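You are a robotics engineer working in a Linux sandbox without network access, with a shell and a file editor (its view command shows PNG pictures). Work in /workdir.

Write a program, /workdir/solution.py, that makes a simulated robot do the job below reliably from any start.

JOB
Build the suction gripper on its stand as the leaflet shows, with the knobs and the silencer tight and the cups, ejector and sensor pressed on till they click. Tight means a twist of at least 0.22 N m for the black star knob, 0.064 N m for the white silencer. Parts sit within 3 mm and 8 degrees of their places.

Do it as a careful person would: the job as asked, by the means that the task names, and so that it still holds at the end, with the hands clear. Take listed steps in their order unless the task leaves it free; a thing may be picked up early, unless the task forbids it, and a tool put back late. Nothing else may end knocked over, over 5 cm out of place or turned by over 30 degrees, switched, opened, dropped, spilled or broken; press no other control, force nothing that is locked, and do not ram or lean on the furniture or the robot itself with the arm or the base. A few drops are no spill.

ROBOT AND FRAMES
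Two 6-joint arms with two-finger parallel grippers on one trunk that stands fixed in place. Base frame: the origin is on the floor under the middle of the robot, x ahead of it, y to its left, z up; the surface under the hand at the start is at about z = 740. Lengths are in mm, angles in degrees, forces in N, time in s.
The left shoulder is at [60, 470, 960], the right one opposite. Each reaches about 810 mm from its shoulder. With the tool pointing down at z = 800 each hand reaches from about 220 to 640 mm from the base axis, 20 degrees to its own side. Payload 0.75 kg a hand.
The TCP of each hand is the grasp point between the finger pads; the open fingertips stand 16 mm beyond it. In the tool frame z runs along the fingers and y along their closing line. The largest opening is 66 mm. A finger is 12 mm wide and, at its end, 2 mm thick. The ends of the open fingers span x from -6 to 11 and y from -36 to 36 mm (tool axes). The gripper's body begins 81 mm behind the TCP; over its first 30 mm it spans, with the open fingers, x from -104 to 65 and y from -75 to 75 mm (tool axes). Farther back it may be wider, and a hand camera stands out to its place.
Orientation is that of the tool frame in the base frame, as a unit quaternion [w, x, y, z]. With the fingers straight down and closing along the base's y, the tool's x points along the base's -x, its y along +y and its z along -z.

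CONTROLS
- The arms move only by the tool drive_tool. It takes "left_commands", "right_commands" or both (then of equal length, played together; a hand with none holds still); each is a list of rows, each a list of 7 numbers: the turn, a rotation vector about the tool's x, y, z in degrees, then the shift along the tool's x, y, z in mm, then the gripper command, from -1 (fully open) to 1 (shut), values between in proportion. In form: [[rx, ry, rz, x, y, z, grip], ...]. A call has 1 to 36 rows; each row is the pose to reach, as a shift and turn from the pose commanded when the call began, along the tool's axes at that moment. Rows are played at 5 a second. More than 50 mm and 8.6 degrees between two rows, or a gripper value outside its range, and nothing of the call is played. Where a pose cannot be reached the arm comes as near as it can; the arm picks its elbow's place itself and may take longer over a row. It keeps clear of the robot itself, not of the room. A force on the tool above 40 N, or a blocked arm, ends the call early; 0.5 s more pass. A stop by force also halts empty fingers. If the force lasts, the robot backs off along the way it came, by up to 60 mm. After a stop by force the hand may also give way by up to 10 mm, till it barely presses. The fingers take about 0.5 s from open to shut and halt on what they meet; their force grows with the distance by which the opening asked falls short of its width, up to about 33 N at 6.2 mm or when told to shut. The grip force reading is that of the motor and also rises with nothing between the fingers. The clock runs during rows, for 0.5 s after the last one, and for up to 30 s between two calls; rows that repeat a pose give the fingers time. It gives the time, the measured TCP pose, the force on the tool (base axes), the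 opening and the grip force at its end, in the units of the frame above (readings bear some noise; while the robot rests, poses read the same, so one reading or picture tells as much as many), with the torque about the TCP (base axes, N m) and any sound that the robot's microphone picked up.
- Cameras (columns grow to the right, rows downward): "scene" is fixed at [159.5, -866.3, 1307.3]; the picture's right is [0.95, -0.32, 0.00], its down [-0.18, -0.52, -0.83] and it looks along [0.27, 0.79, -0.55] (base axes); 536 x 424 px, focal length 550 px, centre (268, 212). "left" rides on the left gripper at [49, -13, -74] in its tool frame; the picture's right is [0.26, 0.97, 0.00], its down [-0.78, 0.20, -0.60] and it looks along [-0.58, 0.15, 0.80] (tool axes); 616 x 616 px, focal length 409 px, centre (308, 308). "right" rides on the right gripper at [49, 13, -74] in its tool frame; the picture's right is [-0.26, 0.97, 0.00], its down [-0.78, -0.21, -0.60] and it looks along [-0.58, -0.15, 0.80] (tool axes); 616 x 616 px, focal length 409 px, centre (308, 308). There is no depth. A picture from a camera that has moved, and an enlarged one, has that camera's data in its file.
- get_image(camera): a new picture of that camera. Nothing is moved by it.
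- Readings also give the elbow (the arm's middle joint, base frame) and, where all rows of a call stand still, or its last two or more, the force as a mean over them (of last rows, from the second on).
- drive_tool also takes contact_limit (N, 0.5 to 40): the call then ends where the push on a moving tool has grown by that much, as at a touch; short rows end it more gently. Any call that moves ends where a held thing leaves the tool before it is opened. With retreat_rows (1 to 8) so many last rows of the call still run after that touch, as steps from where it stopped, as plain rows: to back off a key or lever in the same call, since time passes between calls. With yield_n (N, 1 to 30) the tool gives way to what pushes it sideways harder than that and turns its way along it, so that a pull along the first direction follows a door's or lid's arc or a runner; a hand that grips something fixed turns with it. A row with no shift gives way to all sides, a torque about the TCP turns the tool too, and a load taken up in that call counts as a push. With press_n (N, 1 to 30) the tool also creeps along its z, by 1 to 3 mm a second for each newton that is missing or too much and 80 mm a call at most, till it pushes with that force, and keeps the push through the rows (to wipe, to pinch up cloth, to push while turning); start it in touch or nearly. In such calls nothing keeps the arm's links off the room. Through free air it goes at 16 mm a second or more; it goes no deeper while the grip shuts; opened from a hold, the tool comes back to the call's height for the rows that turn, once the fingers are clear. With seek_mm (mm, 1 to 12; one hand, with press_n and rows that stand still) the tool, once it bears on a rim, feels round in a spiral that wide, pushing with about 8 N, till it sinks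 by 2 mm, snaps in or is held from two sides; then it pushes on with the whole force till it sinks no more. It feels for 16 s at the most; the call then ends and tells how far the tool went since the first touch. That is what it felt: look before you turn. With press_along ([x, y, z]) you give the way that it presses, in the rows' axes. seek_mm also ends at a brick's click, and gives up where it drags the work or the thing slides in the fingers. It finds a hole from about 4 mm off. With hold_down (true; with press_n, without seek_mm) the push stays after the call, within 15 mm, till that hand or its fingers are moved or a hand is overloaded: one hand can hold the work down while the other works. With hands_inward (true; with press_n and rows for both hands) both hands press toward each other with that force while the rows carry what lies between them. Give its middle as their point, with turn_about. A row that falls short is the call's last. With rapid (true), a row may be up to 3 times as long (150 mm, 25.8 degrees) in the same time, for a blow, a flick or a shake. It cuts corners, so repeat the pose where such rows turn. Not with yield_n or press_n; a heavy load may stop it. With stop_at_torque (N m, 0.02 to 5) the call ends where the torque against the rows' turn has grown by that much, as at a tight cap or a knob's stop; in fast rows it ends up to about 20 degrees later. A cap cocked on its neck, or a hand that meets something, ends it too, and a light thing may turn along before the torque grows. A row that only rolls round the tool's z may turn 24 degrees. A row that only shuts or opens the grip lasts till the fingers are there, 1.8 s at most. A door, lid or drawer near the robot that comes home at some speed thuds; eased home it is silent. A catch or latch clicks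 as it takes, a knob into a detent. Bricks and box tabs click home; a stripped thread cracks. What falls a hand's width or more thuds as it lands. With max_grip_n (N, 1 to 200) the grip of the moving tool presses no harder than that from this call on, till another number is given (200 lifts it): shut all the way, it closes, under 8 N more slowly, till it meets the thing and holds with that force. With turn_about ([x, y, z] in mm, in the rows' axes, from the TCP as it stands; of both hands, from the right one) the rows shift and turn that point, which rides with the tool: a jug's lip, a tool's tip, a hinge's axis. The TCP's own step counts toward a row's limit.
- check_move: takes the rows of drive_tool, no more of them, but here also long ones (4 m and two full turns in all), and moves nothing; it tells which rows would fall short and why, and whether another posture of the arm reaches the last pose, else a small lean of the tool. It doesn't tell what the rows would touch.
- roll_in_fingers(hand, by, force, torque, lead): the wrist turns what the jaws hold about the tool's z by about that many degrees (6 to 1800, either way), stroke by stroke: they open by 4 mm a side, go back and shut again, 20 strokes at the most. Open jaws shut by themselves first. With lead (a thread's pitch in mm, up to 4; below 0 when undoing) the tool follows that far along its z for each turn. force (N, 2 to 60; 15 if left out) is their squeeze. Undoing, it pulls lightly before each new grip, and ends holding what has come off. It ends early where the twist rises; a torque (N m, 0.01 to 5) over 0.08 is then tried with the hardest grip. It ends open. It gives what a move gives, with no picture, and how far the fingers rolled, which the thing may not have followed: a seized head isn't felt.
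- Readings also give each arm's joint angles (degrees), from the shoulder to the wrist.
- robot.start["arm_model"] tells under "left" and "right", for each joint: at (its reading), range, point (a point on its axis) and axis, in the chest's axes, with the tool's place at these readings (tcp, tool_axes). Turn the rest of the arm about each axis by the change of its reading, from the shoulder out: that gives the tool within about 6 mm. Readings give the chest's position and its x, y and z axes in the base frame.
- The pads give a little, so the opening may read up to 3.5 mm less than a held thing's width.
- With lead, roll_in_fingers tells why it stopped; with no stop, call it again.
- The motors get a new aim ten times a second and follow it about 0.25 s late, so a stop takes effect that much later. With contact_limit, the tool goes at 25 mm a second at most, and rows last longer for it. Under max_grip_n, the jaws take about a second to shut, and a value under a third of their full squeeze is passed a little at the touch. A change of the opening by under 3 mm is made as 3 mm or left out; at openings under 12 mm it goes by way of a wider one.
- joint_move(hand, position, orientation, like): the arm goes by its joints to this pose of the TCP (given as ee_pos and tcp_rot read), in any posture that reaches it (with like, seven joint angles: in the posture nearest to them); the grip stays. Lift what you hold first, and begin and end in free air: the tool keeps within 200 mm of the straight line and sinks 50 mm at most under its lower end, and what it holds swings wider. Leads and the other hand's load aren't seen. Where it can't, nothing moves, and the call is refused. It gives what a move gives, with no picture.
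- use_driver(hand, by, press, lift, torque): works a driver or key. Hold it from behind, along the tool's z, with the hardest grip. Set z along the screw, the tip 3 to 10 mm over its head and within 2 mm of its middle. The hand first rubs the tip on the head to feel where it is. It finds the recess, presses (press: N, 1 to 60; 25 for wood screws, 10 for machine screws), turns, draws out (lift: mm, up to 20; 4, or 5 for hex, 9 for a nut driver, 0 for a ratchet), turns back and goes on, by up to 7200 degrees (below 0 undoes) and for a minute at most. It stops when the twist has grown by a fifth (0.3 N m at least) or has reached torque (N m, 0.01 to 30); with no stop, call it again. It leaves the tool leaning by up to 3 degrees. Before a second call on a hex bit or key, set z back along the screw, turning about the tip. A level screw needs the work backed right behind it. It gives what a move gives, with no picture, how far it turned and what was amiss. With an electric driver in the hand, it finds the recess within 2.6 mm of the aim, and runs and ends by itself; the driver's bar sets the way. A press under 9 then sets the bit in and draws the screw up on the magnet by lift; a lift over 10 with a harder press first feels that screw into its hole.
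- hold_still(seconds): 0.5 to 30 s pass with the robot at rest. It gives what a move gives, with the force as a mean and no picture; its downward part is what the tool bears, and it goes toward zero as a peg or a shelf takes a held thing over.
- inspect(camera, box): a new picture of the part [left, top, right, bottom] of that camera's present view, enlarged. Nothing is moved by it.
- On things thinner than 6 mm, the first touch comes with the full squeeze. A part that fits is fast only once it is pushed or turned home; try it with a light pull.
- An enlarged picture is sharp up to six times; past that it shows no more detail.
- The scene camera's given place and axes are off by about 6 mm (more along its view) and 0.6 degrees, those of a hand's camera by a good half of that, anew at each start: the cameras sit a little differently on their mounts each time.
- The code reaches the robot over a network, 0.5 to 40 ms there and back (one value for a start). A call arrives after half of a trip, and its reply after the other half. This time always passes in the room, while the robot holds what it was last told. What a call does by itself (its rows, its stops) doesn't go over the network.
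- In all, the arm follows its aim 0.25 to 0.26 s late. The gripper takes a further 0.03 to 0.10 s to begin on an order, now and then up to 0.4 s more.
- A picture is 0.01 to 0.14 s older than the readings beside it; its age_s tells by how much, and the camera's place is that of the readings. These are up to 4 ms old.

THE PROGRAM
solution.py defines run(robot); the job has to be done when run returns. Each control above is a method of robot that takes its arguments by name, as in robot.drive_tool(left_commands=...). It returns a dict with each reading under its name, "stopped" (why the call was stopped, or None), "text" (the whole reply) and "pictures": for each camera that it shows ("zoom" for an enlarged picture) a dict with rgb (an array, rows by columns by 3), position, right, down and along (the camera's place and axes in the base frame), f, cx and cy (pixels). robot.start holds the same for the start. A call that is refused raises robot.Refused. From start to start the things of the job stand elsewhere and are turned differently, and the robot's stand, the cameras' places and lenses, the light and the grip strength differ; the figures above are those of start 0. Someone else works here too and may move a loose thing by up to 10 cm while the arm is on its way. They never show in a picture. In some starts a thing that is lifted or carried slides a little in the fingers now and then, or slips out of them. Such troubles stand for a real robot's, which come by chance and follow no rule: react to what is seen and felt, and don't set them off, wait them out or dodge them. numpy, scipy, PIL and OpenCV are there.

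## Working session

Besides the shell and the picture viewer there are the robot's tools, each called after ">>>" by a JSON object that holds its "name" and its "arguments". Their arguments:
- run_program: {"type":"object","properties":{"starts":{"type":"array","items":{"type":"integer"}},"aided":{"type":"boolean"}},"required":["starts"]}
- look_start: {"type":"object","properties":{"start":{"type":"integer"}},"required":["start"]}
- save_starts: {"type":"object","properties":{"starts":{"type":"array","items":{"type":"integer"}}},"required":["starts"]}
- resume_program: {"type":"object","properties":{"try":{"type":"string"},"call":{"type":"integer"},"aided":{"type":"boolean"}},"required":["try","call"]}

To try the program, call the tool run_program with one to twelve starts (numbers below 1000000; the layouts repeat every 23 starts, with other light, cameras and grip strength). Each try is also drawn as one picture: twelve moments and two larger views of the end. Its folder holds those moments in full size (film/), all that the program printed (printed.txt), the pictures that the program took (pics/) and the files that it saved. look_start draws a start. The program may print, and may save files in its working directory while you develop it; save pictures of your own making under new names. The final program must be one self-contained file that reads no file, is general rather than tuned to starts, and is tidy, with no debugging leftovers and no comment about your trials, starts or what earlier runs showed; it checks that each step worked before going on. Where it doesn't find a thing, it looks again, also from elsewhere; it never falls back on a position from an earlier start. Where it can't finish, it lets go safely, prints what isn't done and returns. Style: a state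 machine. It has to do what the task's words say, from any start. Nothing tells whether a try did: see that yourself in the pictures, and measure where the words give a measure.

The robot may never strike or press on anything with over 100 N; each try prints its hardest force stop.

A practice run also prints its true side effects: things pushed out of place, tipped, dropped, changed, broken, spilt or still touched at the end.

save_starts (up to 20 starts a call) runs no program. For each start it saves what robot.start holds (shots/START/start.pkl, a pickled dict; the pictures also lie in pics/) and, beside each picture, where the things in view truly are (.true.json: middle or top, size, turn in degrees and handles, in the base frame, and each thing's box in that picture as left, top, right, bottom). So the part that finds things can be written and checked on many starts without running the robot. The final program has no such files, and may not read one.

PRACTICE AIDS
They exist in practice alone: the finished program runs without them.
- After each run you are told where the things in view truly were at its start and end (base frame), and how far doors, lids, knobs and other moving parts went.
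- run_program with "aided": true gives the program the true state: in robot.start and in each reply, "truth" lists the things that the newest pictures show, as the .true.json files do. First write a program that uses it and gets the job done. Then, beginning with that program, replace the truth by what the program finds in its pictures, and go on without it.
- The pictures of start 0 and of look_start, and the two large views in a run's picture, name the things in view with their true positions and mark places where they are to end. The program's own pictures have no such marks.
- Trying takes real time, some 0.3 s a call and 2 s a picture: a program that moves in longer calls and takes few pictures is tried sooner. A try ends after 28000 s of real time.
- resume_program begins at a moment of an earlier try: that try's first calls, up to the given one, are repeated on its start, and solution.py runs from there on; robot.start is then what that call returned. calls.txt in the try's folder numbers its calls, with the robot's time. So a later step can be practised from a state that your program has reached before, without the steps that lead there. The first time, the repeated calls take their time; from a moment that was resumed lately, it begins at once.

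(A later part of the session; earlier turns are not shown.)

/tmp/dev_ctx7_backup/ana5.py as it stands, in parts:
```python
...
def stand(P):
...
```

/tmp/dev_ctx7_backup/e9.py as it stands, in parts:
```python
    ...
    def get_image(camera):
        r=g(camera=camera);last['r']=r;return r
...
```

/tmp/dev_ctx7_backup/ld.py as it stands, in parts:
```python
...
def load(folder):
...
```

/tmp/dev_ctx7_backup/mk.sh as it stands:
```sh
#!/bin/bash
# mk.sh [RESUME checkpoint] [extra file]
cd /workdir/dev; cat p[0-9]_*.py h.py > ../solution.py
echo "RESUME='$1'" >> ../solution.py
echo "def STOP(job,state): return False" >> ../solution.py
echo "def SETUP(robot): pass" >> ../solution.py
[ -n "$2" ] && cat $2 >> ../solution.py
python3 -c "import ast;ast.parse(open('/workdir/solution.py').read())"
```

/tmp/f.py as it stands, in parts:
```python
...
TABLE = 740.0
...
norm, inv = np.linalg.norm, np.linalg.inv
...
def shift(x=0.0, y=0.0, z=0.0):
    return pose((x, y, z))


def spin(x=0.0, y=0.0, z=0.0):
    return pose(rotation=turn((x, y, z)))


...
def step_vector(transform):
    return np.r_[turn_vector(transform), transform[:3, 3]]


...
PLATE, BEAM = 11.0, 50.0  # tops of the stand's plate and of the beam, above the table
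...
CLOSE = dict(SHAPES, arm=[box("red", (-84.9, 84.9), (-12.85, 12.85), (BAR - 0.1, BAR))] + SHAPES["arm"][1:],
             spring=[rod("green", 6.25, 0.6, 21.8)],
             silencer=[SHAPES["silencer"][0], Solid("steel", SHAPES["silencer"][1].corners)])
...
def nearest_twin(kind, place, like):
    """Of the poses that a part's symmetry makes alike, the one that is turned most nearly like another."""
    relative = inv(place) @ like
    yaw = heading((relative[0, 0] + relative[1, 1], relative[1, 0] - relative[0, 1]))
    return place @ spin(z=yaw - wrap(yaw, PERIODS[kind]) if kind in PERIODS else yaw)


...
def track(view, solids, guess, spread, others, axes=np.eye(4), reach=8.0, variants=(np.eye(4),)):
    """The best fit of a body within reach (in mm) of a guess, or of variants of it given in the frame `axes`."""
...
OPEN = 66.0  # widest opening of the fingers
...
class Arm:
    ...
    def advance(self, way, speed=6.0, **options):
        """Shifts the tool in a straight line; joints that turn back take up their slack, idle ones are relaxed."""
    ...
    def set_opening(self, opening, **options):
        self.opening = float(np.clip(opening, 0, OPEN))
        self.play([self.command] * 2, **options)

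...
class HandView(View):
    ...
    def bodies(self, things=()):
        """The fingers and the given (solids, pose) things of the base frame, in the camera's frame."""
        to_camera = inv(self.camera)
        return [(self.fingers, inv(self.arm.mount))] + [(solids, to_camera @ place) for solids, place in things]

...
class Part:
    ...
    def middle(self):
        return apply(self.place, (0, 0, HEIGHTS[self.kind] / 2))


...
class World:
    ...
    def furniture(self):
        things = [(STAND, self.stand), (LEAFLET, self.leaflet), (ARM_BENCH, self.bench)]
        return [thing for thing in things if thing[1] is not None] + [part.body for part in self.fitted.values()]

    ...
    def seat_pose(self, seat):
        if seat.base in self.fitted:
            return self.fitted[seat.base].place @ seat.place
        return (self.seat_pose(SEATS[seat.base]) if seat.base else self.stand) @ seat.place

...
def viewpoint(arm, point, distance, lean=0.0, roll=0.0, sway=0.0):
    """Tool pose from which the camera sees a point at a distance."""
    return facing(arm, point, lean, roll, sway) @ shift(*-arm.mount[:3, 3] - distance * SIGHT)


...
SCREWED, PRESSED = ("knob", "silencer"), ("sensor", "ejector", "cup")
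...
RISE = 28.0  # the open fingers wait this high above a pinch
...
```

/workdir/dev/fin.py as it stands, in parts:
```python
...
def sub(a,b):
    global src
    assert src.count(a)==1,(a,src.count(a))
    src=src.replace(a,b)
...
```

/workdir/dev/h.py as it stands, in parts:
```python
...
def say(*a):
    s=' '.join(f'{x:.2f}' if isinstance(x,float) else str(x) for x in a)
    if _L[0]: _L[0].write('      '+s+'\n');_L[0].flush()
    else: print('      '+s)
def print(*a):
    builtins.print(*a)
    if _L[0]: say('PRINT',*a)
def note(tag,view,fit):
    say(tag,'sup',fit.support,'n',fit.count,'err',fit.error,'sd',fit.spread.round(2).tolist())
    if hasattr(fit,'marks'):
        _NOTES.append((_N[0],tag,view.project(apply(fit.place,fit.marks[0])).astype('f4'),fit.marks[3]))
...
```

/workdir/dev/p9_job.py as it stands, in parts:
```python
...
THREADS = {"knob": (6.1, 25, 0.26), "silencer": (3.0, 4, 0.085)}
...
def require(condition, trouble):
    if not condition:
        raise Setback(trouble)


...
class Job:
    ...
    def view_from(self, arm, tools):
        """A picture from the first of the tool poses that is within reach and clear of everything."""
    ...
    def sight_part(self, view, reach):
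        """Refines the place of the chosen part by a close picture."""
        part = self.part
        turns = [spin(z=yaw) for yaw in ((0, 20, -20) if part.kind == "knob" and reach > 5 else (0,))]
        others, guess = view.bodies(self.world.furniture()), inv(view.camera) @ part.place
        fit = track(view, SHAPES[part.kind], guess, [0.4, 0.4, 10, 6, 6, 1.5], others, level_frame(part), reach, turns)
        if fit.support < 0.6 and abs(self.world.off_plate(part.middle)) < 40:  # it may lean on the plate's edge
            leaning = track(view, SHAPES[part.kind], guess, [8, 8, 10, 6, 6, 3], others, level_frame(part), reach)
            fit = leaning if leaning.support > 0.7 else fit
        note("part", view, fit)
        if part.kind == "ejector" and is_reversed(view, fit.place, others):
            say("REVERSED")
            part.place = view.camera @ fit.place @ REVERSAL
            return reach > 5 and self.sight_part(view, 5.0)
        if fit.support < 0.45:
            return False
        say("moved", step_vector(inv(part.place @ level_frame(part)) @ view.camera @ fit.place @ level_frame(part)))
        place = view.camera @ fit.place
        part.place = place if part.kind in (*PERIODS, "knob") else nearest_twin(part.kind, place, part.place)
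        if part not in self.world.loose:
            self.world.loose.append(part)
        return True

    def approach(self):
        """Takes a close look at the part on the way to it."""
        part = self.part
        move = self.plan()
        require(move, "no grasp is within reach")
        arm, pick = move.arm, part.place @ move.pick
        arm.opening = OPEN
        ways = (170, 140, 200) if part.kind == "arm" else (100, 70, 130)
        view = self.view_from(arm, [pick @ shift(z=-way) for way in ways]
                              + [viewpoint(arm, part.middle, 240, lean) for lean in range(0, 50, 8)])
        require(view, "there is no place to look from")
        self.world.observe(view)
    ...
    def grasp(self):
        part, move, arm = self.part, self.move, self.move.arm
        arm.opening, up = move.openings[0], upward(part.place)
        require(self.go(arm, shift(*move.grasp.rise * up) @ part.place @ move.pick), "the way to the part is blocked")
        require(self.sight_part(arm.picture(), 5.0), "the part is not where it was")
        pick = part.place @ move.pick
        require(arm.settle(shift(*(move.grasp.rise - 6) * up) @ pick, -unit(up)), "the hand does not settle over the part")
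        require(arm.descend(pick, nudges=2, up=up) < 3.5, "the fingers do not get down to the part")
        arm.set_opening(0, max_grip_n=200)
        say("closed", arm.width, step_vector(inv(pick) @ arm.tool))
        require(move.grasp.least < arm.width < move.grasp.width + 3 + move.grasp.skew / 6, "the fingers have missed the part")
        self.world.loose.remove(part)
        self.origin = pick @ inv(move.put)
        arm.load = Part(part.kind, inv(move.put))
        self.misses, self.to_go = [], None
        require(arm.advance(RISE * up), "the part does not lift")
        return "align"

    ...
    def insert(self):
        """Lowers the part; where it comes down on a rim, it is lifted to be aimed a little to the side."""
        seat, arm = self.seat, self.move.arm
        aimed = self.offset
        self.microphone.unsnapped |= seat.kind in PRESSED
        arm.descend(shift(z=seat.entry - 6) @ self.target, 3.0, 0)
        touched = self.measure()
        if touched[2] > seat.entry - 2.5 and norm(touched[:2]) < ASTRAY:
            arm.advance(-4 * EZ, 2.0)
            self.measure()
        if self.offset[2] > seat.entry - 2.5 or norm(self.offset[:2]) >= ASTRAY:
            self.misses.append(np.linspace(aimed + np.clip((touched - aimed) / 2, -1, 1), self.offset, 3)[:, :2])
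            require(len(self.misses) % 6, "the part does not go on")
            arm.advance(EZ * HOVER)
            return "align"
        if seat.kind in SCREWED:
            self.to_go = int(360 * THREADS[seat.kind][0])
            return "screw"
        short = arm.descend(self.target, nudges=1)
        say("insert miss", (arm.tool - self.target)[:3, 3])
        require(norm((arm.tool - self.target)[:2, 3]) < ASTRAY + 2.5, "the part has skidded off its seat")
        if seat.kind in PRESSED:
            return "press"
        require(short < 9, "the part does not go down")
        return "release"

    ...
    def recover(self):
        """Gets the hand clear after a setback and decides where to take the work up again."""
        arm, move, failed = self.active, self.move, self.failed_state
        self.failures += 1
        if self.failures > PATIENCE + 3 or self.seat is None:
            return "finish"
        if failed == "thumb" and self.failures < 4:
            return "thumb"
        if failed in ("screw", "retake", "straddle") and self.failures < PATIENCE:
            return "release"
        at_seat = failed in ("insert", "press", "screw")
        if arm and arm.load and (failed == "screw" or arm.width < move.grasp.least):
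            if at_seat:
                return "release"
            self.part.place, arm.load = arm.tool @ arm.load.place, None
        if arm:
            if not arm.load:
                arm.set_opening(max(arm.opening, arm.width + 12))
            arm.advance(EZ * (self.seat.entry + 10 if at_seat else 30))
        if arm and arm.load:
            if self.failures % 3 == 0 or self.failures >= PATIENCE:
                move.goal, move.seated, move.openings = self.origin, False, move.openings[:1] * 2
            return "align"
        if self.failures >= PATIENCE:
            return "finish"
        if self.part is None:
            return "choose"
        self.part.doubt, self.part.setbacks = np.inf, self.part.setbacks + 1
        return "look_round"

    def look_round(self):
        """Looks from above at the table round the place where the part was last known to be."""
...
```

```bash
cd /workdir/dev && python3 - <<'E'
from ed import *
f='p9_job.py'
sub(f,'''        self.misses, self.to_go = [], None
        require(arm.advance(RISE * up)''','''        self.misses, self.to_go = [], int(360 * THREADS[part.kind][0]) if part.kind in SCREWED else None
        require(arm.advance(RISE * up)''')
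sub(f,'''            self.to_go = int(360 * THREADS[seat.kind][0])
            return "screw"''','''            return "screw"''')
sub(f,'''        if self.part is None:
            return "choose"
        self.part.doubt, self.part.setbacks = np.inf, self.part.setbacks + 1
        return "look_round"

''','''        part = self.part
        if part is None:
            return "choose"
        part.doubt, part.setbacks = np.inf, part.setbacks + 1
        over_seat = part.middle[2] > TABLE + BEAM and norm((part.middle - self.world.seat_pose(self.seat)[:3, 3])[:2]) < 60
        fastened = failed in ("verify", "thumb") if part.kind in SCREWED else failed == "verify" and part.kind in PRESSED
        return "look_at_seat" if over_seat and not fastened else "look_round"

    def look_at_seat(self):
        """A lost part may have dropped onto its seat. If it rests askew there or needs fastening, it is taken up again."""
        part, world, arm = self.part, self.world, self.move.arm
        world.loose = [each for each in world.loose if each is not part]
        part.place = nearest_twin(part.kind, world.seat_pose(self.seat), part.place)
        if self.failed_state == "align" and part.kind not in SCREWED + PRESSED:
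            return "verify"
        arm.opening = OPEN
        heights = [shift(z=height) @ spin(z=yaw) for height in np.linspace(0, self.seat.entry, 3)
                   for yaw in ((0, 20, -20) if part.kind == "knob" else (0,))]
        for roll in (0, 70, -70):
            view = self.view_from(arm, [viewpoint(arm, part.middle, 170, lean, roll) for lean in range(10, 60, 6)])
            fit = view and track(view, CLOSE[part.kind], inv(view.camera) @ part.place, [8, 8, 10, 5, 5, 4],
                                 view.bodies(world.furniture()), reach=12.0, variants=heights)
            if fit:
                note("fallen", view, fit)
                say("FALLEN", step_vector(inv(part.place) @ view.camera @ fit.place))
            if fit and fit.support > 0.7 and fit.count > 25:
                part.place = view.camera @ fit.place
                world.loose.append(part)
                return "approach"
        return "look_round"

''')
E
cat > x_drop.py <<'E'
_measure=Job.measure
_dropped=set();_count={}
def _drop_measure(self):
    name=self.seat.name;arm=self.move.arm
    if self.move.seated and name not in _dropped and name in DROPS(self):
        _count[name]=_count.get(name,0)+1
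        if _count[name]==1+(len(name)+int(self.world.stand[1,3]/7))%2:
            _dropped.add(name);w=arm.width
            arm.set_opening(w+8);arm.set_opening(0)
            v=self.robot.get_image(camera=arm.side)
            say("DROPPED",name,_count[name],self.world.seat_pose(self.seat)[:3,3],[(t.get('name'),t.get('middle')) for t in v.get('truth',[]) if self.seat.kind in t.get('name','') and norm(np.array(t.get('middle',[0,0,0]))[:2]-self.world.seat_pose(self.seat)[:2,3])<90])
    return _measure(self)
Job.measure=_drop_measure
def DROPS(job): return {"left cross arm","right star knob","sensor","ejector","silencer","first left spring","second right spring","first right collar","second left collar","first left cup","second right cup"}
E
grep -n "^PIN_TOP\|PIN_TOP =\|PIN_X" p1_geom.py | head -3; grep -n "truth" h.py | head -5; python3 -c "
import json,glob
print(json.load(open(glob.glob('/workdir/shots/*/pics/*.true.json')[0]))  .__repr__()[:400])"; python3 fin.py /tmp/f.py; ./mk.sh "" x_drop.py
```

```text
165:STUD_Y, PIN_X, FRAME_Y, RING_Y = 110.0, 66.0, 28.0, -46.0
166:BAR, PIN_TOP = 12.0, 58.0  # heights on a cross arm
175:            solids += [rod("cream", 10.8, PLATE, BEAM - 1, (side * PIN_X, end * STUD_Y), 16),
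30:            if r.get('truth'): _LAST['truth']=r['truth']
{'time_s': 0.0, 'things': [{'name': 'green spring', 'centre': [593.0, 228.0, 751.0], 'size': [13.0, 13.0, 22.0], 'yaw': 89.0, 'tilt': 0, 'foot_top_z': [740.0, 762.0]}, {'name': 'red cross arm', 'centre': [592.0, 346.0, 769.0], 'size': [26.0, 170.0, 58.0], 'yaw': 147.0, 'tilt': 0, 'foot_top_z': [740.0, 798.0], 'box': [238, 95, 258, 136]}, {'name': 'red cross arm', 'centre': [411.0, -525.0, 769.0], Traceback (most recent call last):
  File "/workdir/dev/fin.py", line 16, in <module>
    tree=ast.parse(src)
    return compile(source, filename, mode, flags,
                   _feature_version=feature_version, optimize=optimize)
  File "<unknown>", line 2075
    if fit and fit.support > 0.7 and fit.count > 25:
    ^^
IndentationError: expected an indented block after 'if' statement on line 2074
```

```bash
cd /workdir/dev && cat p9_job.py
```

```text
# ---------------------------------------------------------------- the job

# Turns to run down, the grip in N while doing so, and the rise of torque in N m that shows tightness.
# A firm grip on the silencer can lever the ejector out of its catch, so it is kept for the last twist.
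THREADS = {"knob": (6.1, 25, 0.26), "silencer": (3.0, 4, 0.085)}
SQUEEZE = 25  # a grip that tightens a thread and slips before it is harmed
BITE = 18  # fingers that slip on a tight part walk off it, so they turn no farther at a time near the thread's end
FEED = 7.0  # the push that makes the hand follow a thread, in N
PUSHES = (7, 13, 19, 26, 31)
# How high over a seat the fingertips press, and their opening. Under the silencer, the ejector is first seated, then latched.
TOPS = {"sensor": [(44, 0)], "ejector": [(26, 12)], "silencer": [(34, 0), (3, 40)], "cup": [(29, 0)]}
ASTRAY = 4.0  # a part that is this far to the side of its seat has skidded off it
ASIDES = 8  # the most parts that are put aside
PATIENCE = 9  # setbacks in a row, after which the work is given up


class Setback(Exception):
    """A step has not had the outcome that it should have."""


def require(condition, trouble):
    if not condition:
        raise Setback(trouble)


def next_aim(misses):
    """The sideways offset that is likeliest to find a hole, given the tracks along which a part has skidded on its rim."""
    grid = np.array(list(itertools.product(np.linspace(-3.6, 3.6, 25), repeat=2)))
    belief = (1 + norm(grid, axis=1) ** 2 / 4) ** -2.5
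    for miss in misses:
        belief *= 1 - 0.9 * np.exp(-norm(grid[:, None] - miss, axis=-1) ** 2).max(1)
    return grid[(np.exp(-norm(grid[:, None] - grid, axis=-1) ** 2) @ belief).argmax()]


class Job:
    def __init__(self, robot):
        self.robot, self.microphone = robot, Microphone()
        self.troubles = Setback, robot.Refused, ValueError, IndexError  # the last two come of fits and paths that break down
        self.arms = [Arm(robot, side, self.microphone) for side in ("left", "right")]
        self.world = World(shift(*np.mean([arm.chain.shoulder for arm in self.arms], axis=0)))
        self.active = None  # the arm that is out of its parking place
        self.seat = self.part = self.move = None
        self.origin = self.goal = self.target = None  # the part's pose at its pick and at its goal, and the tool's pose there
        self.offset = None  # of the load from its goal, as last seen
        self.misses = []  # series of offsets at which the part has met the rim of its seat
        self.to_go = None  # degrees that a thread has left to turn; None when nothing is left to tighten
        self.failed_state, self.failures, self.searches = None, 0, 0
        self.clearing, self.asides = False, 0  # whether the part is only being put aside, and how many have been

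    def step(self, state):
        """Runs one state and gives the next one."""
        try:
            return getattr(self, state)()
        except self.troubles as trouble:
            print(f"{self.seat.name if self.seat else 'stand'}, {state}: {trouble}")
            self.failed_state = state
            return "recover"

    # ---- moving

    def park(self, arm):
        place = arm.chain.shoulder + (230, 0, 120)
        arm.follow(route(arm, arm.solve(facing(arm, place)), self.world.obstacles()))
        self.active = None

    def go(self, arm, tool):
        """Takes an arm to a tool pose through free air, once the other arm is out of the way."""
        goal = arm.solve(tool)
        if np.isnan(goal[0]):
            return False
        if self.active not in (None, arm):
            self.park(self.active)
        self.active = arm
        tries = 1 if arm.stretch(tool) < STIFF else 3
        return any(arm.follow(route(arm, goal, self.world.obstacles())) for _ in range(tries))

    def view_from(self, arm, tools):
        """A picture from the first of the tool poses that is within reach and clear of everything."""
        obstacles, points = self.world.obstacles(), carried_points(arm)
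        for tool in tools:
            if arm.stretch(tool) < STIFF and np.isfinite(arm.solve(tool)[0]) and room(obstacles, apply(tool, points), 25.0) >= 25:
                self.go(arm, tool)
                return arm.picture()
        return None

    # ---- getting to know the table

    def locate_stand(self):
        world = self.world
        views = [HandView(arm, self.robot.start["pictures"][arm.side]) for arm in self.arms]
        for arm in sorted(self.arms, key=lambda arm: -abs(arm.tool[1, 3])):
            self.park(arm)
        places = [(arm, np.array([x, y * np.sign(arm.chain.shoulder[1]), TABLE]))
                  for x, y in ((420, 100), (420, 300), (330, 0), (520, 200)) for arm in self.arms]
        while views or places:
            if not views:
                arm, place = places.pop(0)
                views.append(self.view_from(arm, [viewpoint(arm, place, 430, lean) for lean in (0, 10, 20)]))
            view = views.pop(0)
            fit = view and find_stand(view)
            if fit:
                place = view.camera @ fit.place
                world.stand = pose((*place[:2, 3], TABLE), turn(heading(place[:3, 0]) * EZ))
                for arm in self.arms:
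                    arm.bound = world.stand[1, 3] + TABLE_END + 40
                return "calibrate"
        return "finish"

    def calibrate(self):
        world = self.world
        for arm in self.arms:
            for distance, lean, roll, sway in ((340, 0, 0, 0), (240, 0, 70, 0), (260, 0, 0, 22), (240, 20, 0, 0),
                                               (260, 0, 0, -22), (240, 0, -70, 0), (280, -22, 0, 0)):
                beam = apply(world.stand, BEAM * EZ)
                view = self.view_from(arm, [viewpoint(arm, beam, distance + 4 * more, lean + more, roll, sway)
                                            for more in range(0, 50, 6)])
                fit = view and find_stand(view)
                if fit:
                    world.sights.append((view, fit))
                    world.calibrate()
            own = [view for view, _ in world.sights if view.arm is arm]
            if len(own) < 3:
                return "finish"
            arm.seen_mount = find_mount(own)
            world.calibrate()
            world.balance(own)
        views, world.sights = [view for view, _ in world.sights], []
        world.find_leaflet(views[::2])
        for view in views:
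            world.observe(view)
        return "survey"

    def survey(self, done=lambda: False):
        """Looks at the table from above until every cell that can be shown has been seen; each search looks from elsewhere."""
        world, other = self.world, self.searches
        for arm in sorted(self.arms, key=lambda arm: arm is not self.active):
            side = np.sign(arm.chain.shoulder[1])
            tools = [facing(arm, arm.chain.shoulder + (*turn(-side * angle * EZ)[:2, 0] * radius, 110 - 25 * other), lean, roll)
                     for angle in range(-5 * other, 61, 12) for radius in (230, 330, 430, 520)
                     for lean in (-22, 0) for roll in (0, 60, -60)]
            tools = np.array([tool for tool in tools if np.isfinite(arm.solve(tool)[0]) and tool[0, 3] < 560])
            view = HandView(arm, self.robot.start["pictures"][arm.side])
            free = np.uint8(~view.hidden(view.bodies(), 22))
            shows = []
            for camera in tools @ arm.mount:
                pixels, sight = view.project(apply(inv(camera), CELLS)), camera[:3, 3] - CELLS
                near = norm(sight, axis=-1) < np.minimum(620, 1.6 * sight[..., 2])
                shows.append(near & view.inside(pixels, 22) & (view.sample(free, pixels) > 0))
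            shows = np.array(shows) & (side * CELLS[..., 1] > -20) & world.wanted()
            tries = np.zeros(world.seen.shape, int)
            while not done():
                gains = (shows & ~world.seen & (tries < 3)).sum((1, 2))
                if gains.max() < 12:
                    break
                best = gains.argmax()
                tries += shows[best]
                shows[best] = False
                view = self.view_from(arm, [tools[best]])
                if view:
                    world.observe(view)
        return "choose"

    # ---- taking a part

    def planner(self, part, without=(), seats=()):
        return Planner(self.world, self.arms, part, self.world.obstacles([part, *without], seats), 0.4 * self.failures)

    def plan(self):
        """The next move of the chosen part."""
        planner = self.planner(self.part)
        return planner.aside() if self.clearing else planner.to_seat(self.seat)

    def in_the_way(self):
        """A loose part that has to be put aside now, so that it or a neighbour can be taken when its turn comes."""
        world, seats, gone = self.world, [], []
        for step_seats in STEPS:
            seats += [seat for seat in step_seats if seat.name not in world.fitted]
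            parts = [part for part in world.loose if any(seat.kind == part.kind for seat in step_seats)]
            for part in parts:
                if self.planner(part, gone, seats).can_pick():
                    continue
                near = sorted(world.loose, key=lambda other: norm(other.middle - part.middle))
                count = next((count for count in range(1, 6) if self.planner(part, near[:count]).can_pick()), 0)
                if count and self.planner(near[count - 1]).aside():
                    return near[count - 1]
            gone += parts
        return None

    def choose(self):
        """Takes the first step of the leaflet that is not done, and pairs its seats with the loose parts."""
        world = self.world
        seats = next(filter(None, ([seat for seat in seats if seat.name not in world.fitted] for seats in STEPS)), None)
        if seats is None:
            return "finish"
        self.seat, self.part = seats[0], self.in_the_way() if self.asides < ASIDES else None
        self.clearing = self.part is not None
        if self.clearing:
            self.asides += 1
            return "approach"
        seats = [seat for seat in seats if seat.kind == self.seat.kind]
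        parts = [part for part in world.loose if part.kind == self.seat.kind and part.setbacks < 3 + 2 * self.searches]
        if not parts:
            return "search"
        moves = [[planner.to_seat(seat, direct=True) for seat in seats] for planner in map(self.planner, parts)]
        costs = np.array([[min(move.cost, 8) if move else 8 for move in row] for row in moves])
        costs = costs + [[2 * part.setbacks + np.clip(part.doubt / 300 - 2.5, 0, 3)] for part in parts]
        part, seat = min(zip(*linear_sum_assignment(costs)), key=lambda pair: costs[pair])
        self.seat, self.part = seats[seat], parts[part]
        return "approach"

    def sight_part(self, view, reach):
        """Refines the place of the chosen part by a close picture."""
        part = self.part
        turns = [spin(z=yaw) for yaw in ((0, 20, -20) if part.kind == "knob" and reach > 5 else (0,))]
        others, guess = view.bodies(self.world.furniture()), inv(view.camera) @ part.place
        fit = track(view, SHAPES[part.kind], guess, [0.4, 0.4, 10, 6, 6, 1.5], others, level_frame(part), reach, turns)
        if fit.support < 0.6 and abs(self.world.off_plate(part.middle)) < 40:  # it may lean on the plate's edge
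            leaning = track(view, SHAPES[part.kind], guess, [8, 8, 10, 6, 6, 3], others, level_frame(part), reach)
            fit = leaning if leaning.support > 0.7 else fit
        note("part", view, fit)
        if part.kind == "ejector" and is_reversed(view, fit.place, others):
            say("REVERSED")
            part.place = view.camera @ fit.place @ REVERSAL
            return reach > 5 and self.sight_part(view, 5.0)
        if fit.support < 0.45:
            return False
        say("moved", step_vector(inv(part.place @ level_frame(part)) @ view.camera @ fit.place @ level_frame(part)))
        place = view.camera @ fit.place
        part.place = place if part.kind in (*PERIODS, "knob") else nearest_twin(part.kind, place, part.place)
        if part not in self.world.loose:
            self.world.loose.append(part)
        return True

    def approach(self):
        """Takes a close look at the part on the way to it."""
        part = self.part
        move = self.plan()
        require(move, "no grasp is within reach")
        arm, pick = move.arm, part.place @ move.pick
        arm.opening = OPEN
        ways = (170, 140, 200) if part.kind == "arm" else (100, 70, 130)
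        view = self.view_from(arm, [pick @ shift(z=-way) for way in ways]
                              + [viewpoint(arm, part.middle, 240, lean) for lean in range(0, 50, 8)])
        require(view, "there is no place to look from")
        self.world.observe(view)
        if not self.sight_part(view, 10.0):
            self.world.loose = [each for each in self.world.loose if each is not part]
            raise Setback("the part is not where it was")
        self.move = self.plan()
        require(self.move, "no grasp is within reach")
        return "grasp"

    def grasp(self):
        part, move, arm = self.part, self.move, self.move.arm
        arm.opening, up = move.openings[0], upward(part.place)
        require(self.go(arm, shift(*move.grasp.rise * up) @ part.place @ move.pick), "the way to the part is blocked")
        require(self.sight_part(arm.picture(), 5.0), "the part is not where it was")
        pick = part.place @ move.pick
        require(arm.settle(shift(*(move.grasp.rise - 6) * up) @ pick, -unit(up)), "the hand does not settle over the part")
        require(arm.descend(pick, nudges=2, up=up) < 3.5, "the fingers do not get down to the part")
        arm.set_opening(0, max_grip_n=200)
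        say("closed", arm.width, step_vector(inv(pick) @ arm.tool))
        require(move.grasp.least < arm.width < move.grasp.width + 3 + move.grasp.skew / 6, "the fingers have missed the part")
        self.world.loose.remove(part)
        self.origin = pick @ inv(move.put)
        arm.load = Part(part.kind, inv(move.put))
        self.misses, self.to_go = [], int(360 * THREADS[part.kind][0]) if part.kind in SCREWED else None
        require(arm.advance(RISE * up), "the part does not lift")
        return "align"

    # ---- putting it in its place

    def measure_load(self, view):
        load, arm = view.arm.load, view.arm
        others, pads = view.bodies(self.world.furniture()), inv(load.place) @ shift(*self.move.grasp.pad)
        spread = [0.7, 1.5, 10 if load.kind == "knob" else 1.5, 2.5, 0.4, 3]
        fit = track(view, arm.load_solids, inv(arm.mount) @ load.place, spread, others, pads, 5.0)
        if fit.support < 0.75:
            note("load0", view, fit)
            slides = [shift(*-way * view.tool[2, :3]) @ spin(y=tilt) for way in (0, 8, -8) for tilt in (0, 12, -12)]
            slid = track(view, arm.load_solids, inv(arm.mount) @ load.place, [1, 10, 2, 6, 0.5, 6], others, pads, 6.0, slides)
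< truncated lines 285-362 >
...in SCREWED:
            return "screw"
        short = arm.descend(self.target, nudges=1)
        say("insert miss", (arm.tool - self.target)[:3, 3])
        require(norm((arm.tool - self.target)[:2, 3]) < ASTRAY + 2.5, "the part has skidded off its seat")
        if seat.kind in PRESSED:
            return "press"
        require(short < 9, "the part does not go down")
        return "release"

    def press(self):
        self.move.arm.push_home(PUSHES[:3])
        return "thumb" if self.microphone.unsnapped else "release"

    def thumb(self):
        """Presses with the fingertips on the top of a part that would rather slide in the fingers."""
        arm = self.move.arm
        if arm.load:
            arm.set_opening(self.move.openings[1])
            arm.load = None
        for top, opening in TOPS[self.seat.kind]:
            touch = shift(*apply(self.goal, top * EZ) - apply(self.target, TIP)) @ self.target
            if self.microphone.unsnapped:
                arm.advance(EZ * max(touch[2, 3] + 18 - arm.tool[2, 3], 8))
                arm.set_opening(opening)
                require(arm.settle(shift(z=14) @ touch, -EZ), "the hand does not settle over the part")
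                arm.descend(shift(z=2) @ touch, 3.0)
                arm.push_home(PUSHES)
        require(not self.microphone.unsnapped, "the part does not click")
        arm.advance(EZ * 12)
        return "release"

    def straddle(self):
        """Brings the fingertips over the ejector on both sides of the silencer, after the ejector has come unsnapped."""
        top, opening = TOPS["silencer"][-1]
        holds = [tool_down(top * EZ, yaw) @ spin(y=lean) @ shift(*-TIP)
                 for lean in (0, 6, -6, 12, -12, 20, -20, 28, -28) for yaw in (90, -90)]
        seat = self.world.seat_pose(self.seat)
        reachable = [(arm, hold) for hold in holds for arm in self.arms if arm.stretch(shift(z=50) @ seat @ hold) < STIFF
                     and np.isfinite(arm.solve(np.array([seat @ hold, shift(z=50) @ seat @ hold]))).all()]
        require(reachable, "the ejector is out of reach")
        arm, hold = reachable[0]
        self.move.arm, self.move.openings, arm.opening = arm, (opening, opening), opening
        require(self.go(arm, shift(z=50) @ seat @ hold), "the way is blocked")
        self.goal = self.measure_seat(arm.picture())
        self.target = self.goal @ hold
        require(arm.settle(shift(z=42) @ self.target, -EZ, 2.0), "the hand does not settle over the part")
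        return "thumb"

    def strokes(self, hold):
        """Joint paths, a degree apart, of the clockwise turns round the seat's axis that begin with a tool pose in the seat."""
        path = self.move.arm.solve(np.array([self.goal @ spin(z=-angle) @ hold for angle in range(720)]))
        return np.split(path, np.flatnonzero(~(abs(np.diff(path, axis=0)).max(1) < 8)) + 1)

    def regrip(self, path, first, stride, grip):
        """Lets go, turns the hand along a stroke's path to a point of it and takes hold there; gives the rest of the path."""
        arm, start = self.move.arm, self.move.arm.forward(path[first])
        arm.relax()
        arm.set_opening(self.move.grasp.width + 14)
        say("let go", (inv(arm.tool) @ self.goal)[:3, 3])
        nearest = abs(path - arm.joints).sum(1).argmin()
        back = path[np.int32(np.linspace(nearest, first, abs(nearest - first) + 2))]
        require(arm.play(arm.between(arm.command, back[0] + arm.lag(back[0]), 6.0)), "the hand is blocked")
        require(arm.trace(back, stride), "the hand is blocked")
        say("regrip miss", (arm.tool - start)[:3, 3])
        for _ in range(6):
            if norm((arm.tool - start)[:3, 3] * (1, 1, 0.6)) > 1.6:
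                arm.nudge(path[first])
                say("settled miss", (arm.tool - start)[:3, 3])
        require(norm((arm.tool - start)[:3, 3]) < 4.5, "the hand does not settle round the part")
        arm.relax(FEED / 2)
        arm.set_opening(0, max_grip_n=grip)
        say("gripped", (inv(arm.tool) @ self.goal)[:3, 3])
        require(arm.width > self.move.grasp.least, "the fingers have missed the part")
        return path[first:]

    def screw(self):
        """Runs the part down in long strokes, and near the thread's end in short bites, until two in a row meet the twist."""
        move, arm = self.move, self.move.arm
        _, running, rise = THREADS[self.seat.kind]
        stride = int(np.clip(100 / max(abs(move.grasp.lean), 1), 5, 20))
        full = max(self.strokes(shift(z=1) @ move.put), key=len)
        centred = arm.solve(arm.forward(full) @ shift(x=move.grasp.pad[0] - 2.5))  # with the part in the middle of the pads
        path, readings, tight = [], [], 0
        if arm.load:
            arm.set_opening(0, max_grip_n=running)
            level = (inv(self.goal) @ arm.tool @ arm.load.place)[2, 3]
            path = self.strokes(shift(z=level - 2) @ inv(arm.load.place))[0]
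        while tight < 2:
            require(self.to_go > -700, "the thread does not come to an end")
            near_end = tight or self.to_go < 2 * BITE
            grip = 200 if self.to_go <= -120 else SQUEEZE if near_end else running
            if near_end:
                path = self.regrip(np.where(np.isnan(centred), full, centred), max(len(full) - BITE, 0) // 2, stride, grip)
            elif len(path) <= BITE:
                path = self.regrip(full, 0, stride, grip)
            count = BITE if near_end else min(max(self.to_go - 126, BITE), len(path) - 1)
            if count <= BITE:
                arm.trace(path[:count + 1], 6, FEED)
                readings.append(arm.twist)
                friction = np.clip(np.median(readings), 0.11, 0.15)
                tight = tight + 1 if grip >= SQUEEZE and arm.twist > friction + rise else 0
            elif not arm.trace(path[:count + 1], stride, FEED, stop_at_torque=0.3):
                count = max(BITE, int(abs(path - arm.joints).sum(1).argmin()))
                path = []
            path, self.to_go = path[count:], self.to_go - count
            say("bite", self.to_go, arm.twist, (inv(arm.tool) @ self.goal)[:3, 3], (arm.command - arm.joints)[5])
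            require(arm.width > move.grasp.least, "the fingers have slipped off the part")
            self.failures = 0
            if tight < 2 and (self.microphone.unsnapped or arm.load and move.grasp.turn_cost > RETAKE):
                return "release"
        self.to_go = None
        return "release"

    def retake(self):
        """Takes hold again of a part that is on its thread but not tight."""
        move = self.planner(self.part).to_turn()
        require(move, "no grasp is within reach")
        self.move, arm = move, move.arm
        arm.opening = move.grasp.width + 14
        require(self.go(arm, shift(z=RISE + 5) @ move.goal @ move.put), "the way is blocked")
        self.goal = nearest_twin(self.part.kind, self.measure_seat(arm.picture()), move.goal)
        self.target = self.goal @ move.put
        require(arm.settle(shift(z=RISE - 4) @ self.target, -EZ), "the hand does not settle over the part")
        require(arm.descend(shift(z=1) @ self.target) < 3.5, "the fingers do not get down to the part")
        return "screw"

    def release(self):
        move, arm, part = self.move, self.move.arm, self.part
        arm.relax()
        arm.set_opening(max(move.openings[1], arm.width + 4))
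        part.place = nearest_twin(part.kind, self.world.seat_pose(self.seat) if move.seated else move.goal, self.goal)
        arm.load = None
        arm.advance(EZ * max(self.target[2, 3] + move.grasp.rise - arm.tool[2, 3], 5))
        if not move.seated:
            return "check_spot"
        return "thumb" if self.microphone.unsnapped and part.kind in PRESSED else "verify"

    def check_spot(self):
        self.part.doubt = 1000
        require(self.sight_part(self.move.arm.picture(), 8.0), "the part is not where it was put")
        if not self.clearing:
            return "approach"
        self.failures = 0
        return "choose"

    def verify(self):
        """Makes sure that the part sits on its seat, from other sides too if the first picture leaves a doubt."""
        part, world, arm = self.part, self.world, self.move.arm
        turns = [spin(z=yaw) for yaw in ((0, 20, -20) if part.kind == "knob" else (0,))]
        for roll in (None, 0, 70, -70):
            view = arm.picture() if roll is None else self.view_from(
                arm, [viewpoint(arm, part.middle, 200, lean, roll) for lean in range(10, 60, 6)])
            if view is None:
                continue
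            seat = nearest_twin(part.kind, self.measure_seat(view), part.place)
            fit = track(view, CLOSE[part.kind], inv(view.camera) @ seat, [1, 1, 15 if part.kind == "knob" else 2, 1, 1, 2],
                        view.bodies(world.furniture()), reach=3.0, variants=turns)
            note("seated", view, fit)
            offset = inv(seat) @ view.camera @ (on_its_hole(view, fit.place) if part.kind == "arm" else fit.place)
            say("VERIFY", step_vector(offset))
            shown = fit.support > 0.55 and fit.count > 15
            if part.kind == "spring":
                shown = shows_spring(view, inv(view.camera) @ seat)
            if shown and part.kind == "silencer" and self.microphone.unsnapped:
                return "straddle"
            if shown and self.to_go is not None:
                return "retake"
            between_ribs = part.kind != "arm" or offset[2, 3] < 2.2 and norm(turn_vector(offset)) < 3.5
            if shown and norm(offset[:3, 3]) < 3.5 and between_ribs:
                part.place = part.place @ offset
                world.fitted[self.seat.name] = part
                self.failures = self.searches = 0
                return "choose"
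        raise Setback("the part is not on its seat")

    # ---- when something has gone wrong

    def recover(self):
        """Gets the hand clear after a setback and decides where to take the work up again."""
        arm, move, failed = self.active, self.move, self.failed_state
        self.failures += 1
        if self.failures > PATIENCE + 3 or self.seat is None:
            return "finish"
        if failed == "thumb" and self.failures < 4:
            return "thumb"
        if failed in ("screw", "retake", "straddle") and self.failures < PATIENCE:
            return "release"
        at_seat = failed in ("insert", "press", "screw")
        if arm and arm.load and (failed == "screw" or arm.width < move.grasp.least):
            if at_seat:
                return "release"
            self.part.place, arm.load = arm.tool @ arm.load.place, None
        if arm:
            if not arm.load:
                arm.set_opening(max(arm.opening, arm.width + 12))
            arm.advance(EZ * (self.seat.entry + 10 if at_seat else 30))
        if arm and arm.load:
            if self.failures % 3 == 0 or self.failures >= PATIENCE:
                move.goal, move.seated, move.openings = self.origin, False, move.openings[:1] * 2
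            return "align"
        if self.failures >= PATIENCE:
            return "finish"
        part = self.part
        if part is None:
            return "choose"
        part.doubt, part.setbacks = np.inf, part.setbacks + 1
        over_seat = part.middle[2] > TABLE + BEAM and norm((part.middle - self.world.seat_pose(self.seat)[:3, 3])[:2]) < 60
        fastened = failed in ("verify", "thumb") if part.kind in SCREWED else failed == "verify" and part.kind in PRESSED
        return "look_at_seat" if over_seat and not fastened else "look_round"

    def look_at_seat(self):
        """A lost part may have dropped onto its seat. If it rests askew there or needs fastening, it is taken up again."""
        part, world, arm = self.part, self.world, self.move.arm
        world.loose = [each for each in world.loose if each is not part]
        part.place = nearest_twin(part.kind, world.seat_pose(self.seat), part.place)
        if self.failed_state == "align" and part.kind not in SCREWED + PRESSED:
            return "verify"
        arm.opening = OPEN
        heights = [shift(z=height) @ spin(z=yaw) for height in np.linspace(0, self.seat.entry, 3)
                   for yaw in ((0, 20, -20) if part.kind == "knob" else (0,))]
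        for roll in (0, 70, -70):
            view = self.view_from(arm, [viewpoint(arm, part.middle, 170, lean, roll) for lean in range(10, 60, 6)])
            fit = view and track(view, CLOSE[part.kind], inv(view.camera) @ part.place, [8, 8, 10, 5, 5, 4],
                                 view.bodies(world.furniture()), reach=12.0, variants=heights)
            if fit:
                note("fallen", view, fit)
                say("FALLEN", step_vector(inv(part.place) @ view.camera @ fit.place))
            if fit and fit.support > 0.7 and fit.count > 25:
                part.place = view.camera @ fit.place
                world.loose.append(part)
                return "approach"
        return "look_round"

    def look_round(self):
        """Looks from above at the table round the place where the part was last known to be."""
        place = np.r_[self.part.middle[:2], TABLE]
        arm = min(self.arms, key=lambda arm: norm(arm.chain.shoulder - place) - 100 * (arm is self.active))
        arm.opening = OPEN
        for roll in (50, -50):
            view = self.view_from(arm, [viewpoint(arm, place, 300 + 3 * lean, lean, roll) for lean in range(0, 60, 6)])
            if view:
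                self.world.observe(view)
        return "choose"

    def search(self):
        self.searches += 1
        if self.searches > 3:
            print(f"No part was found for the {self.seat.name}.")
            return "finish"
        self.world.seen[:] = False
        return self.survey(lambda: any(part.kind == self.seat.kind and not part.setbacks for part in self.world.loose))

    def finish(self):
        """Lets down what is still held, and takes the hands clear."""
        for arm in sorted(self.arms, key=lambda arm: arm is not self.active):
            try:
                if arm.load:
                    arm.advance(EZ * (TABLE - apply(arm.tool, carried_points(arm))[:, 2].min()), contact_limit=10)
                    arm.set_opening(arm.width + 12)
                    arm.load = None
                    arm.advance(EZ * RISE)
                self.park(arm)
            except self.troubles as trouble:
                print(f"The {arm.side} hand cannot be taken clear: {trouble}")
        return "report"

    def report(self):
        undone = [seat.name for seats in STEPS for seat in seats if seat.name not in self.world.fitted]
        print("Not done: " + ", ".join(undone) + "." if undone else "The suction gripper is built.")
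        return "done"


def run(robot):
    job, state = Job(robot), "locate_stand"
    while state != "done":
        state = job.step(state)
```

```bash
cd /workdir/dev && cat x_drop.py; cat fin.py; cat mk.sh; ls /workdir; ls /workdir/dev
```

```text
_measure=Job.measure
_dropped=set();_count={}
def _drop_measure(self):
    name=self.seat.name;arm=self.move.arm
    if self.move.seated and name not in _dropped and name in DROPS(self):
        _count[name]=_count.get(name,0)+1
        if _count[name]==1+(len(name)+int(self.world.stand[1,3]/7))%2:
            _dropped.add(name);w=arm.width
            arm.set_opening(w+8);arm.set_opening(0)
            v=self.robot.get_image(camera=arm.side)
            say("DROPPED",name,_count[name],self.world.seat_pose(self.seat)[:3,3],[(t.get('name'),t.get('middle')) for t in v.get('truth',[]) if self.seat.kind in t.get('name','') and norm(np.array(t.get('middle',[0,0,0]))[:2]-self.world.seat_pose(self.seat)[:2,3])<90])
    return _measure(self)
Job.measure=_drop_measure
def DROPS(job): return {"left cross arm","right star knob","sensor","ejector","silencer","first left spring","second right spring","first right collar","second left collar","first left cup","second right cup"}
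"""Builds the final solution.py from the p files, without the development hooks."""
import glob,re,ast,sys
src=''.join(open(f).read() for f in sorted(glob.glob('/workdir/dev/p[0-9]_*.py')))
def sub(a,b):
    global src
    assert src.count(a)==1,(a,src.count(a))
    src=src.replace(a,b)
src=''.join(l for l in src.splitlines(True) if not re.match(r'\s*(say|note)\(',l))
sub('''        self.marks = points, normals, targets, good

    @property
    def spread(self):
        return np.sqrt(np.diag(np.linalg.inv(self.information)))
''','')
open(sys.argv[1] if len(sys.argv)>1 else '/workdir/solution.py','w').write(src)
tree=ast.parse(src)
print(len(src.splitlines()),'lines')
for i,l in enumerate(src.splitlines(),1):
    if len(l)>130: print('long',i,len(l),l.strip()[:60])
words=re.findall(r'[A-Za-z_]\w*',src)
import collections
c=collections.Counter(words)
names=set()
for n in ast.walk(tree):
    if isinstance(n,(ast.FunctionDef,ast.ClassDef)): names.add(n.name)
    elif isinstance(n,ast.Name) and isinstance(n.ctx,ast.Store): names.add(n.id)
    elif isinstance(n,ast.Attribute) and isinstance(n.ctx,ast.Store): names.add(n.attr)
    elif isinstance(n,ast.arg): names.add(n.arg)
print('once:',[n for n in names if c[n]<2])
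loads={n.attr for n in ast.walk(tree) if isinstance(n,ast.Attribute) and isinstance(n.ctx,ast.Load)}
print('attrs never read:',{n.attr for n in ast.walk(tree) if isinstance(n,ast.Attribute) and isinstance(n.ctx,ast.Store)}-loads)
for f in ast.walk(tree):
    if isinstance(f,ast.FunctionDef):
        st={n.id for n in ast.walk(f) if isinstance(n,ast.Name) and isinstance(n.ctx,ast.Store)}|{a.arg for a in f.args.args}
        ld={n.id for n in ast.walk(f) if isinstance(n,ast.Name) and isinstance(n.ctx,ast.Load)}
        if st-ld-{'_','self'}: print('unused in',f.name,st-ld-{'_','self'})
#!/bin/bash
# mk.sh [RESUME checkpoint] [extra file]
cd /workdir/dev; cat p[0-9]_*.py h.py > ../solution.py
echo "RESUME='$1'" >> ../solution.py
echo "def STOP(job,state): return False" >> ../solution.py
echo "def SETUP(robot): pass" >> ../solution.py
[ -n "$2" ] && cat $2 >> ../solution.py
python3 -c "import ast;ast.parse(open('/workdir/solution.py').read())"
bs.sh
bt.sh
dev
endm.py
lg.sh
lst.py
m.png
m2.png
mont.py
pics
runs
seg.sh
shots
sm.py
solution.py
st.sh
start0
tr.py
P5.pkl
P6.pkl
ana0.py
ana1.py
ana10.py
ana2.py
ana3.py
ana4.py
ana5.py
ana6.py
ana7.py
ana8.py
ana9.py
base0.py
cal.pkl
dv.py
e1.py
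e2.py
e3.py
e4.py
e5.py
e6.py
e7.py
e8.py
e9.py
ed.py
fin.py
final_v1.py
final_v2.py
h.py
ld.py
mk.sh
mock.py
o0.pkl
o0.txt
o1.pkl
o1.txt
obs10.pkl
old_kin.py
p1_geom.py
p2_vision.py
p3_kin.py
p4_arm.py
p5_world.py
p6_find.py
p7_travel.py
p8_plan.py
p9_job.py
rp.py
runs
shots
standfits.pkl
t1.py
t10.py
t11.py
t12.py
t13.py
t14.py
t15.py
t16.py
t17.py
t18.py
t19.py
t2.py
t20.py
t21.py
t22.py
t23.py
t24.py
t25.py
t26.py
t27.py
t28.py
t29.py
t3.py
t30.py
t31.py
t32.py
t33.py
t34.py
t35.py
t36.py
t37.py
t38.py
t39.py
t4.py
t40.py
t41.py
t42.py
t43.py
t44.py
t45.py
t46.py
t47.py
t48.py
t49.py
t5.py
t50.py
t51.py
t52.py
t53.py
t54.py
t55.py
t56.py
t57.py
t58.py
t59.py
t6.py
t60.py
t61.py
t62.py
t63.py
t64.py
t65.py
t66.py
t67.py
t68.py
t69.py
t7.py
t70.py
t71.py
t72.py
t73.py
t74.py
t75.py
t76.py
t77.py
t78.py
t79.py
t8.py
t80.py
t81.py
t9.py
vn.py
x1.py
x2.py
x3.py
x4.py
x5.py
x6.py
x7.py
x8.py
x9.py
x_drop.py
```

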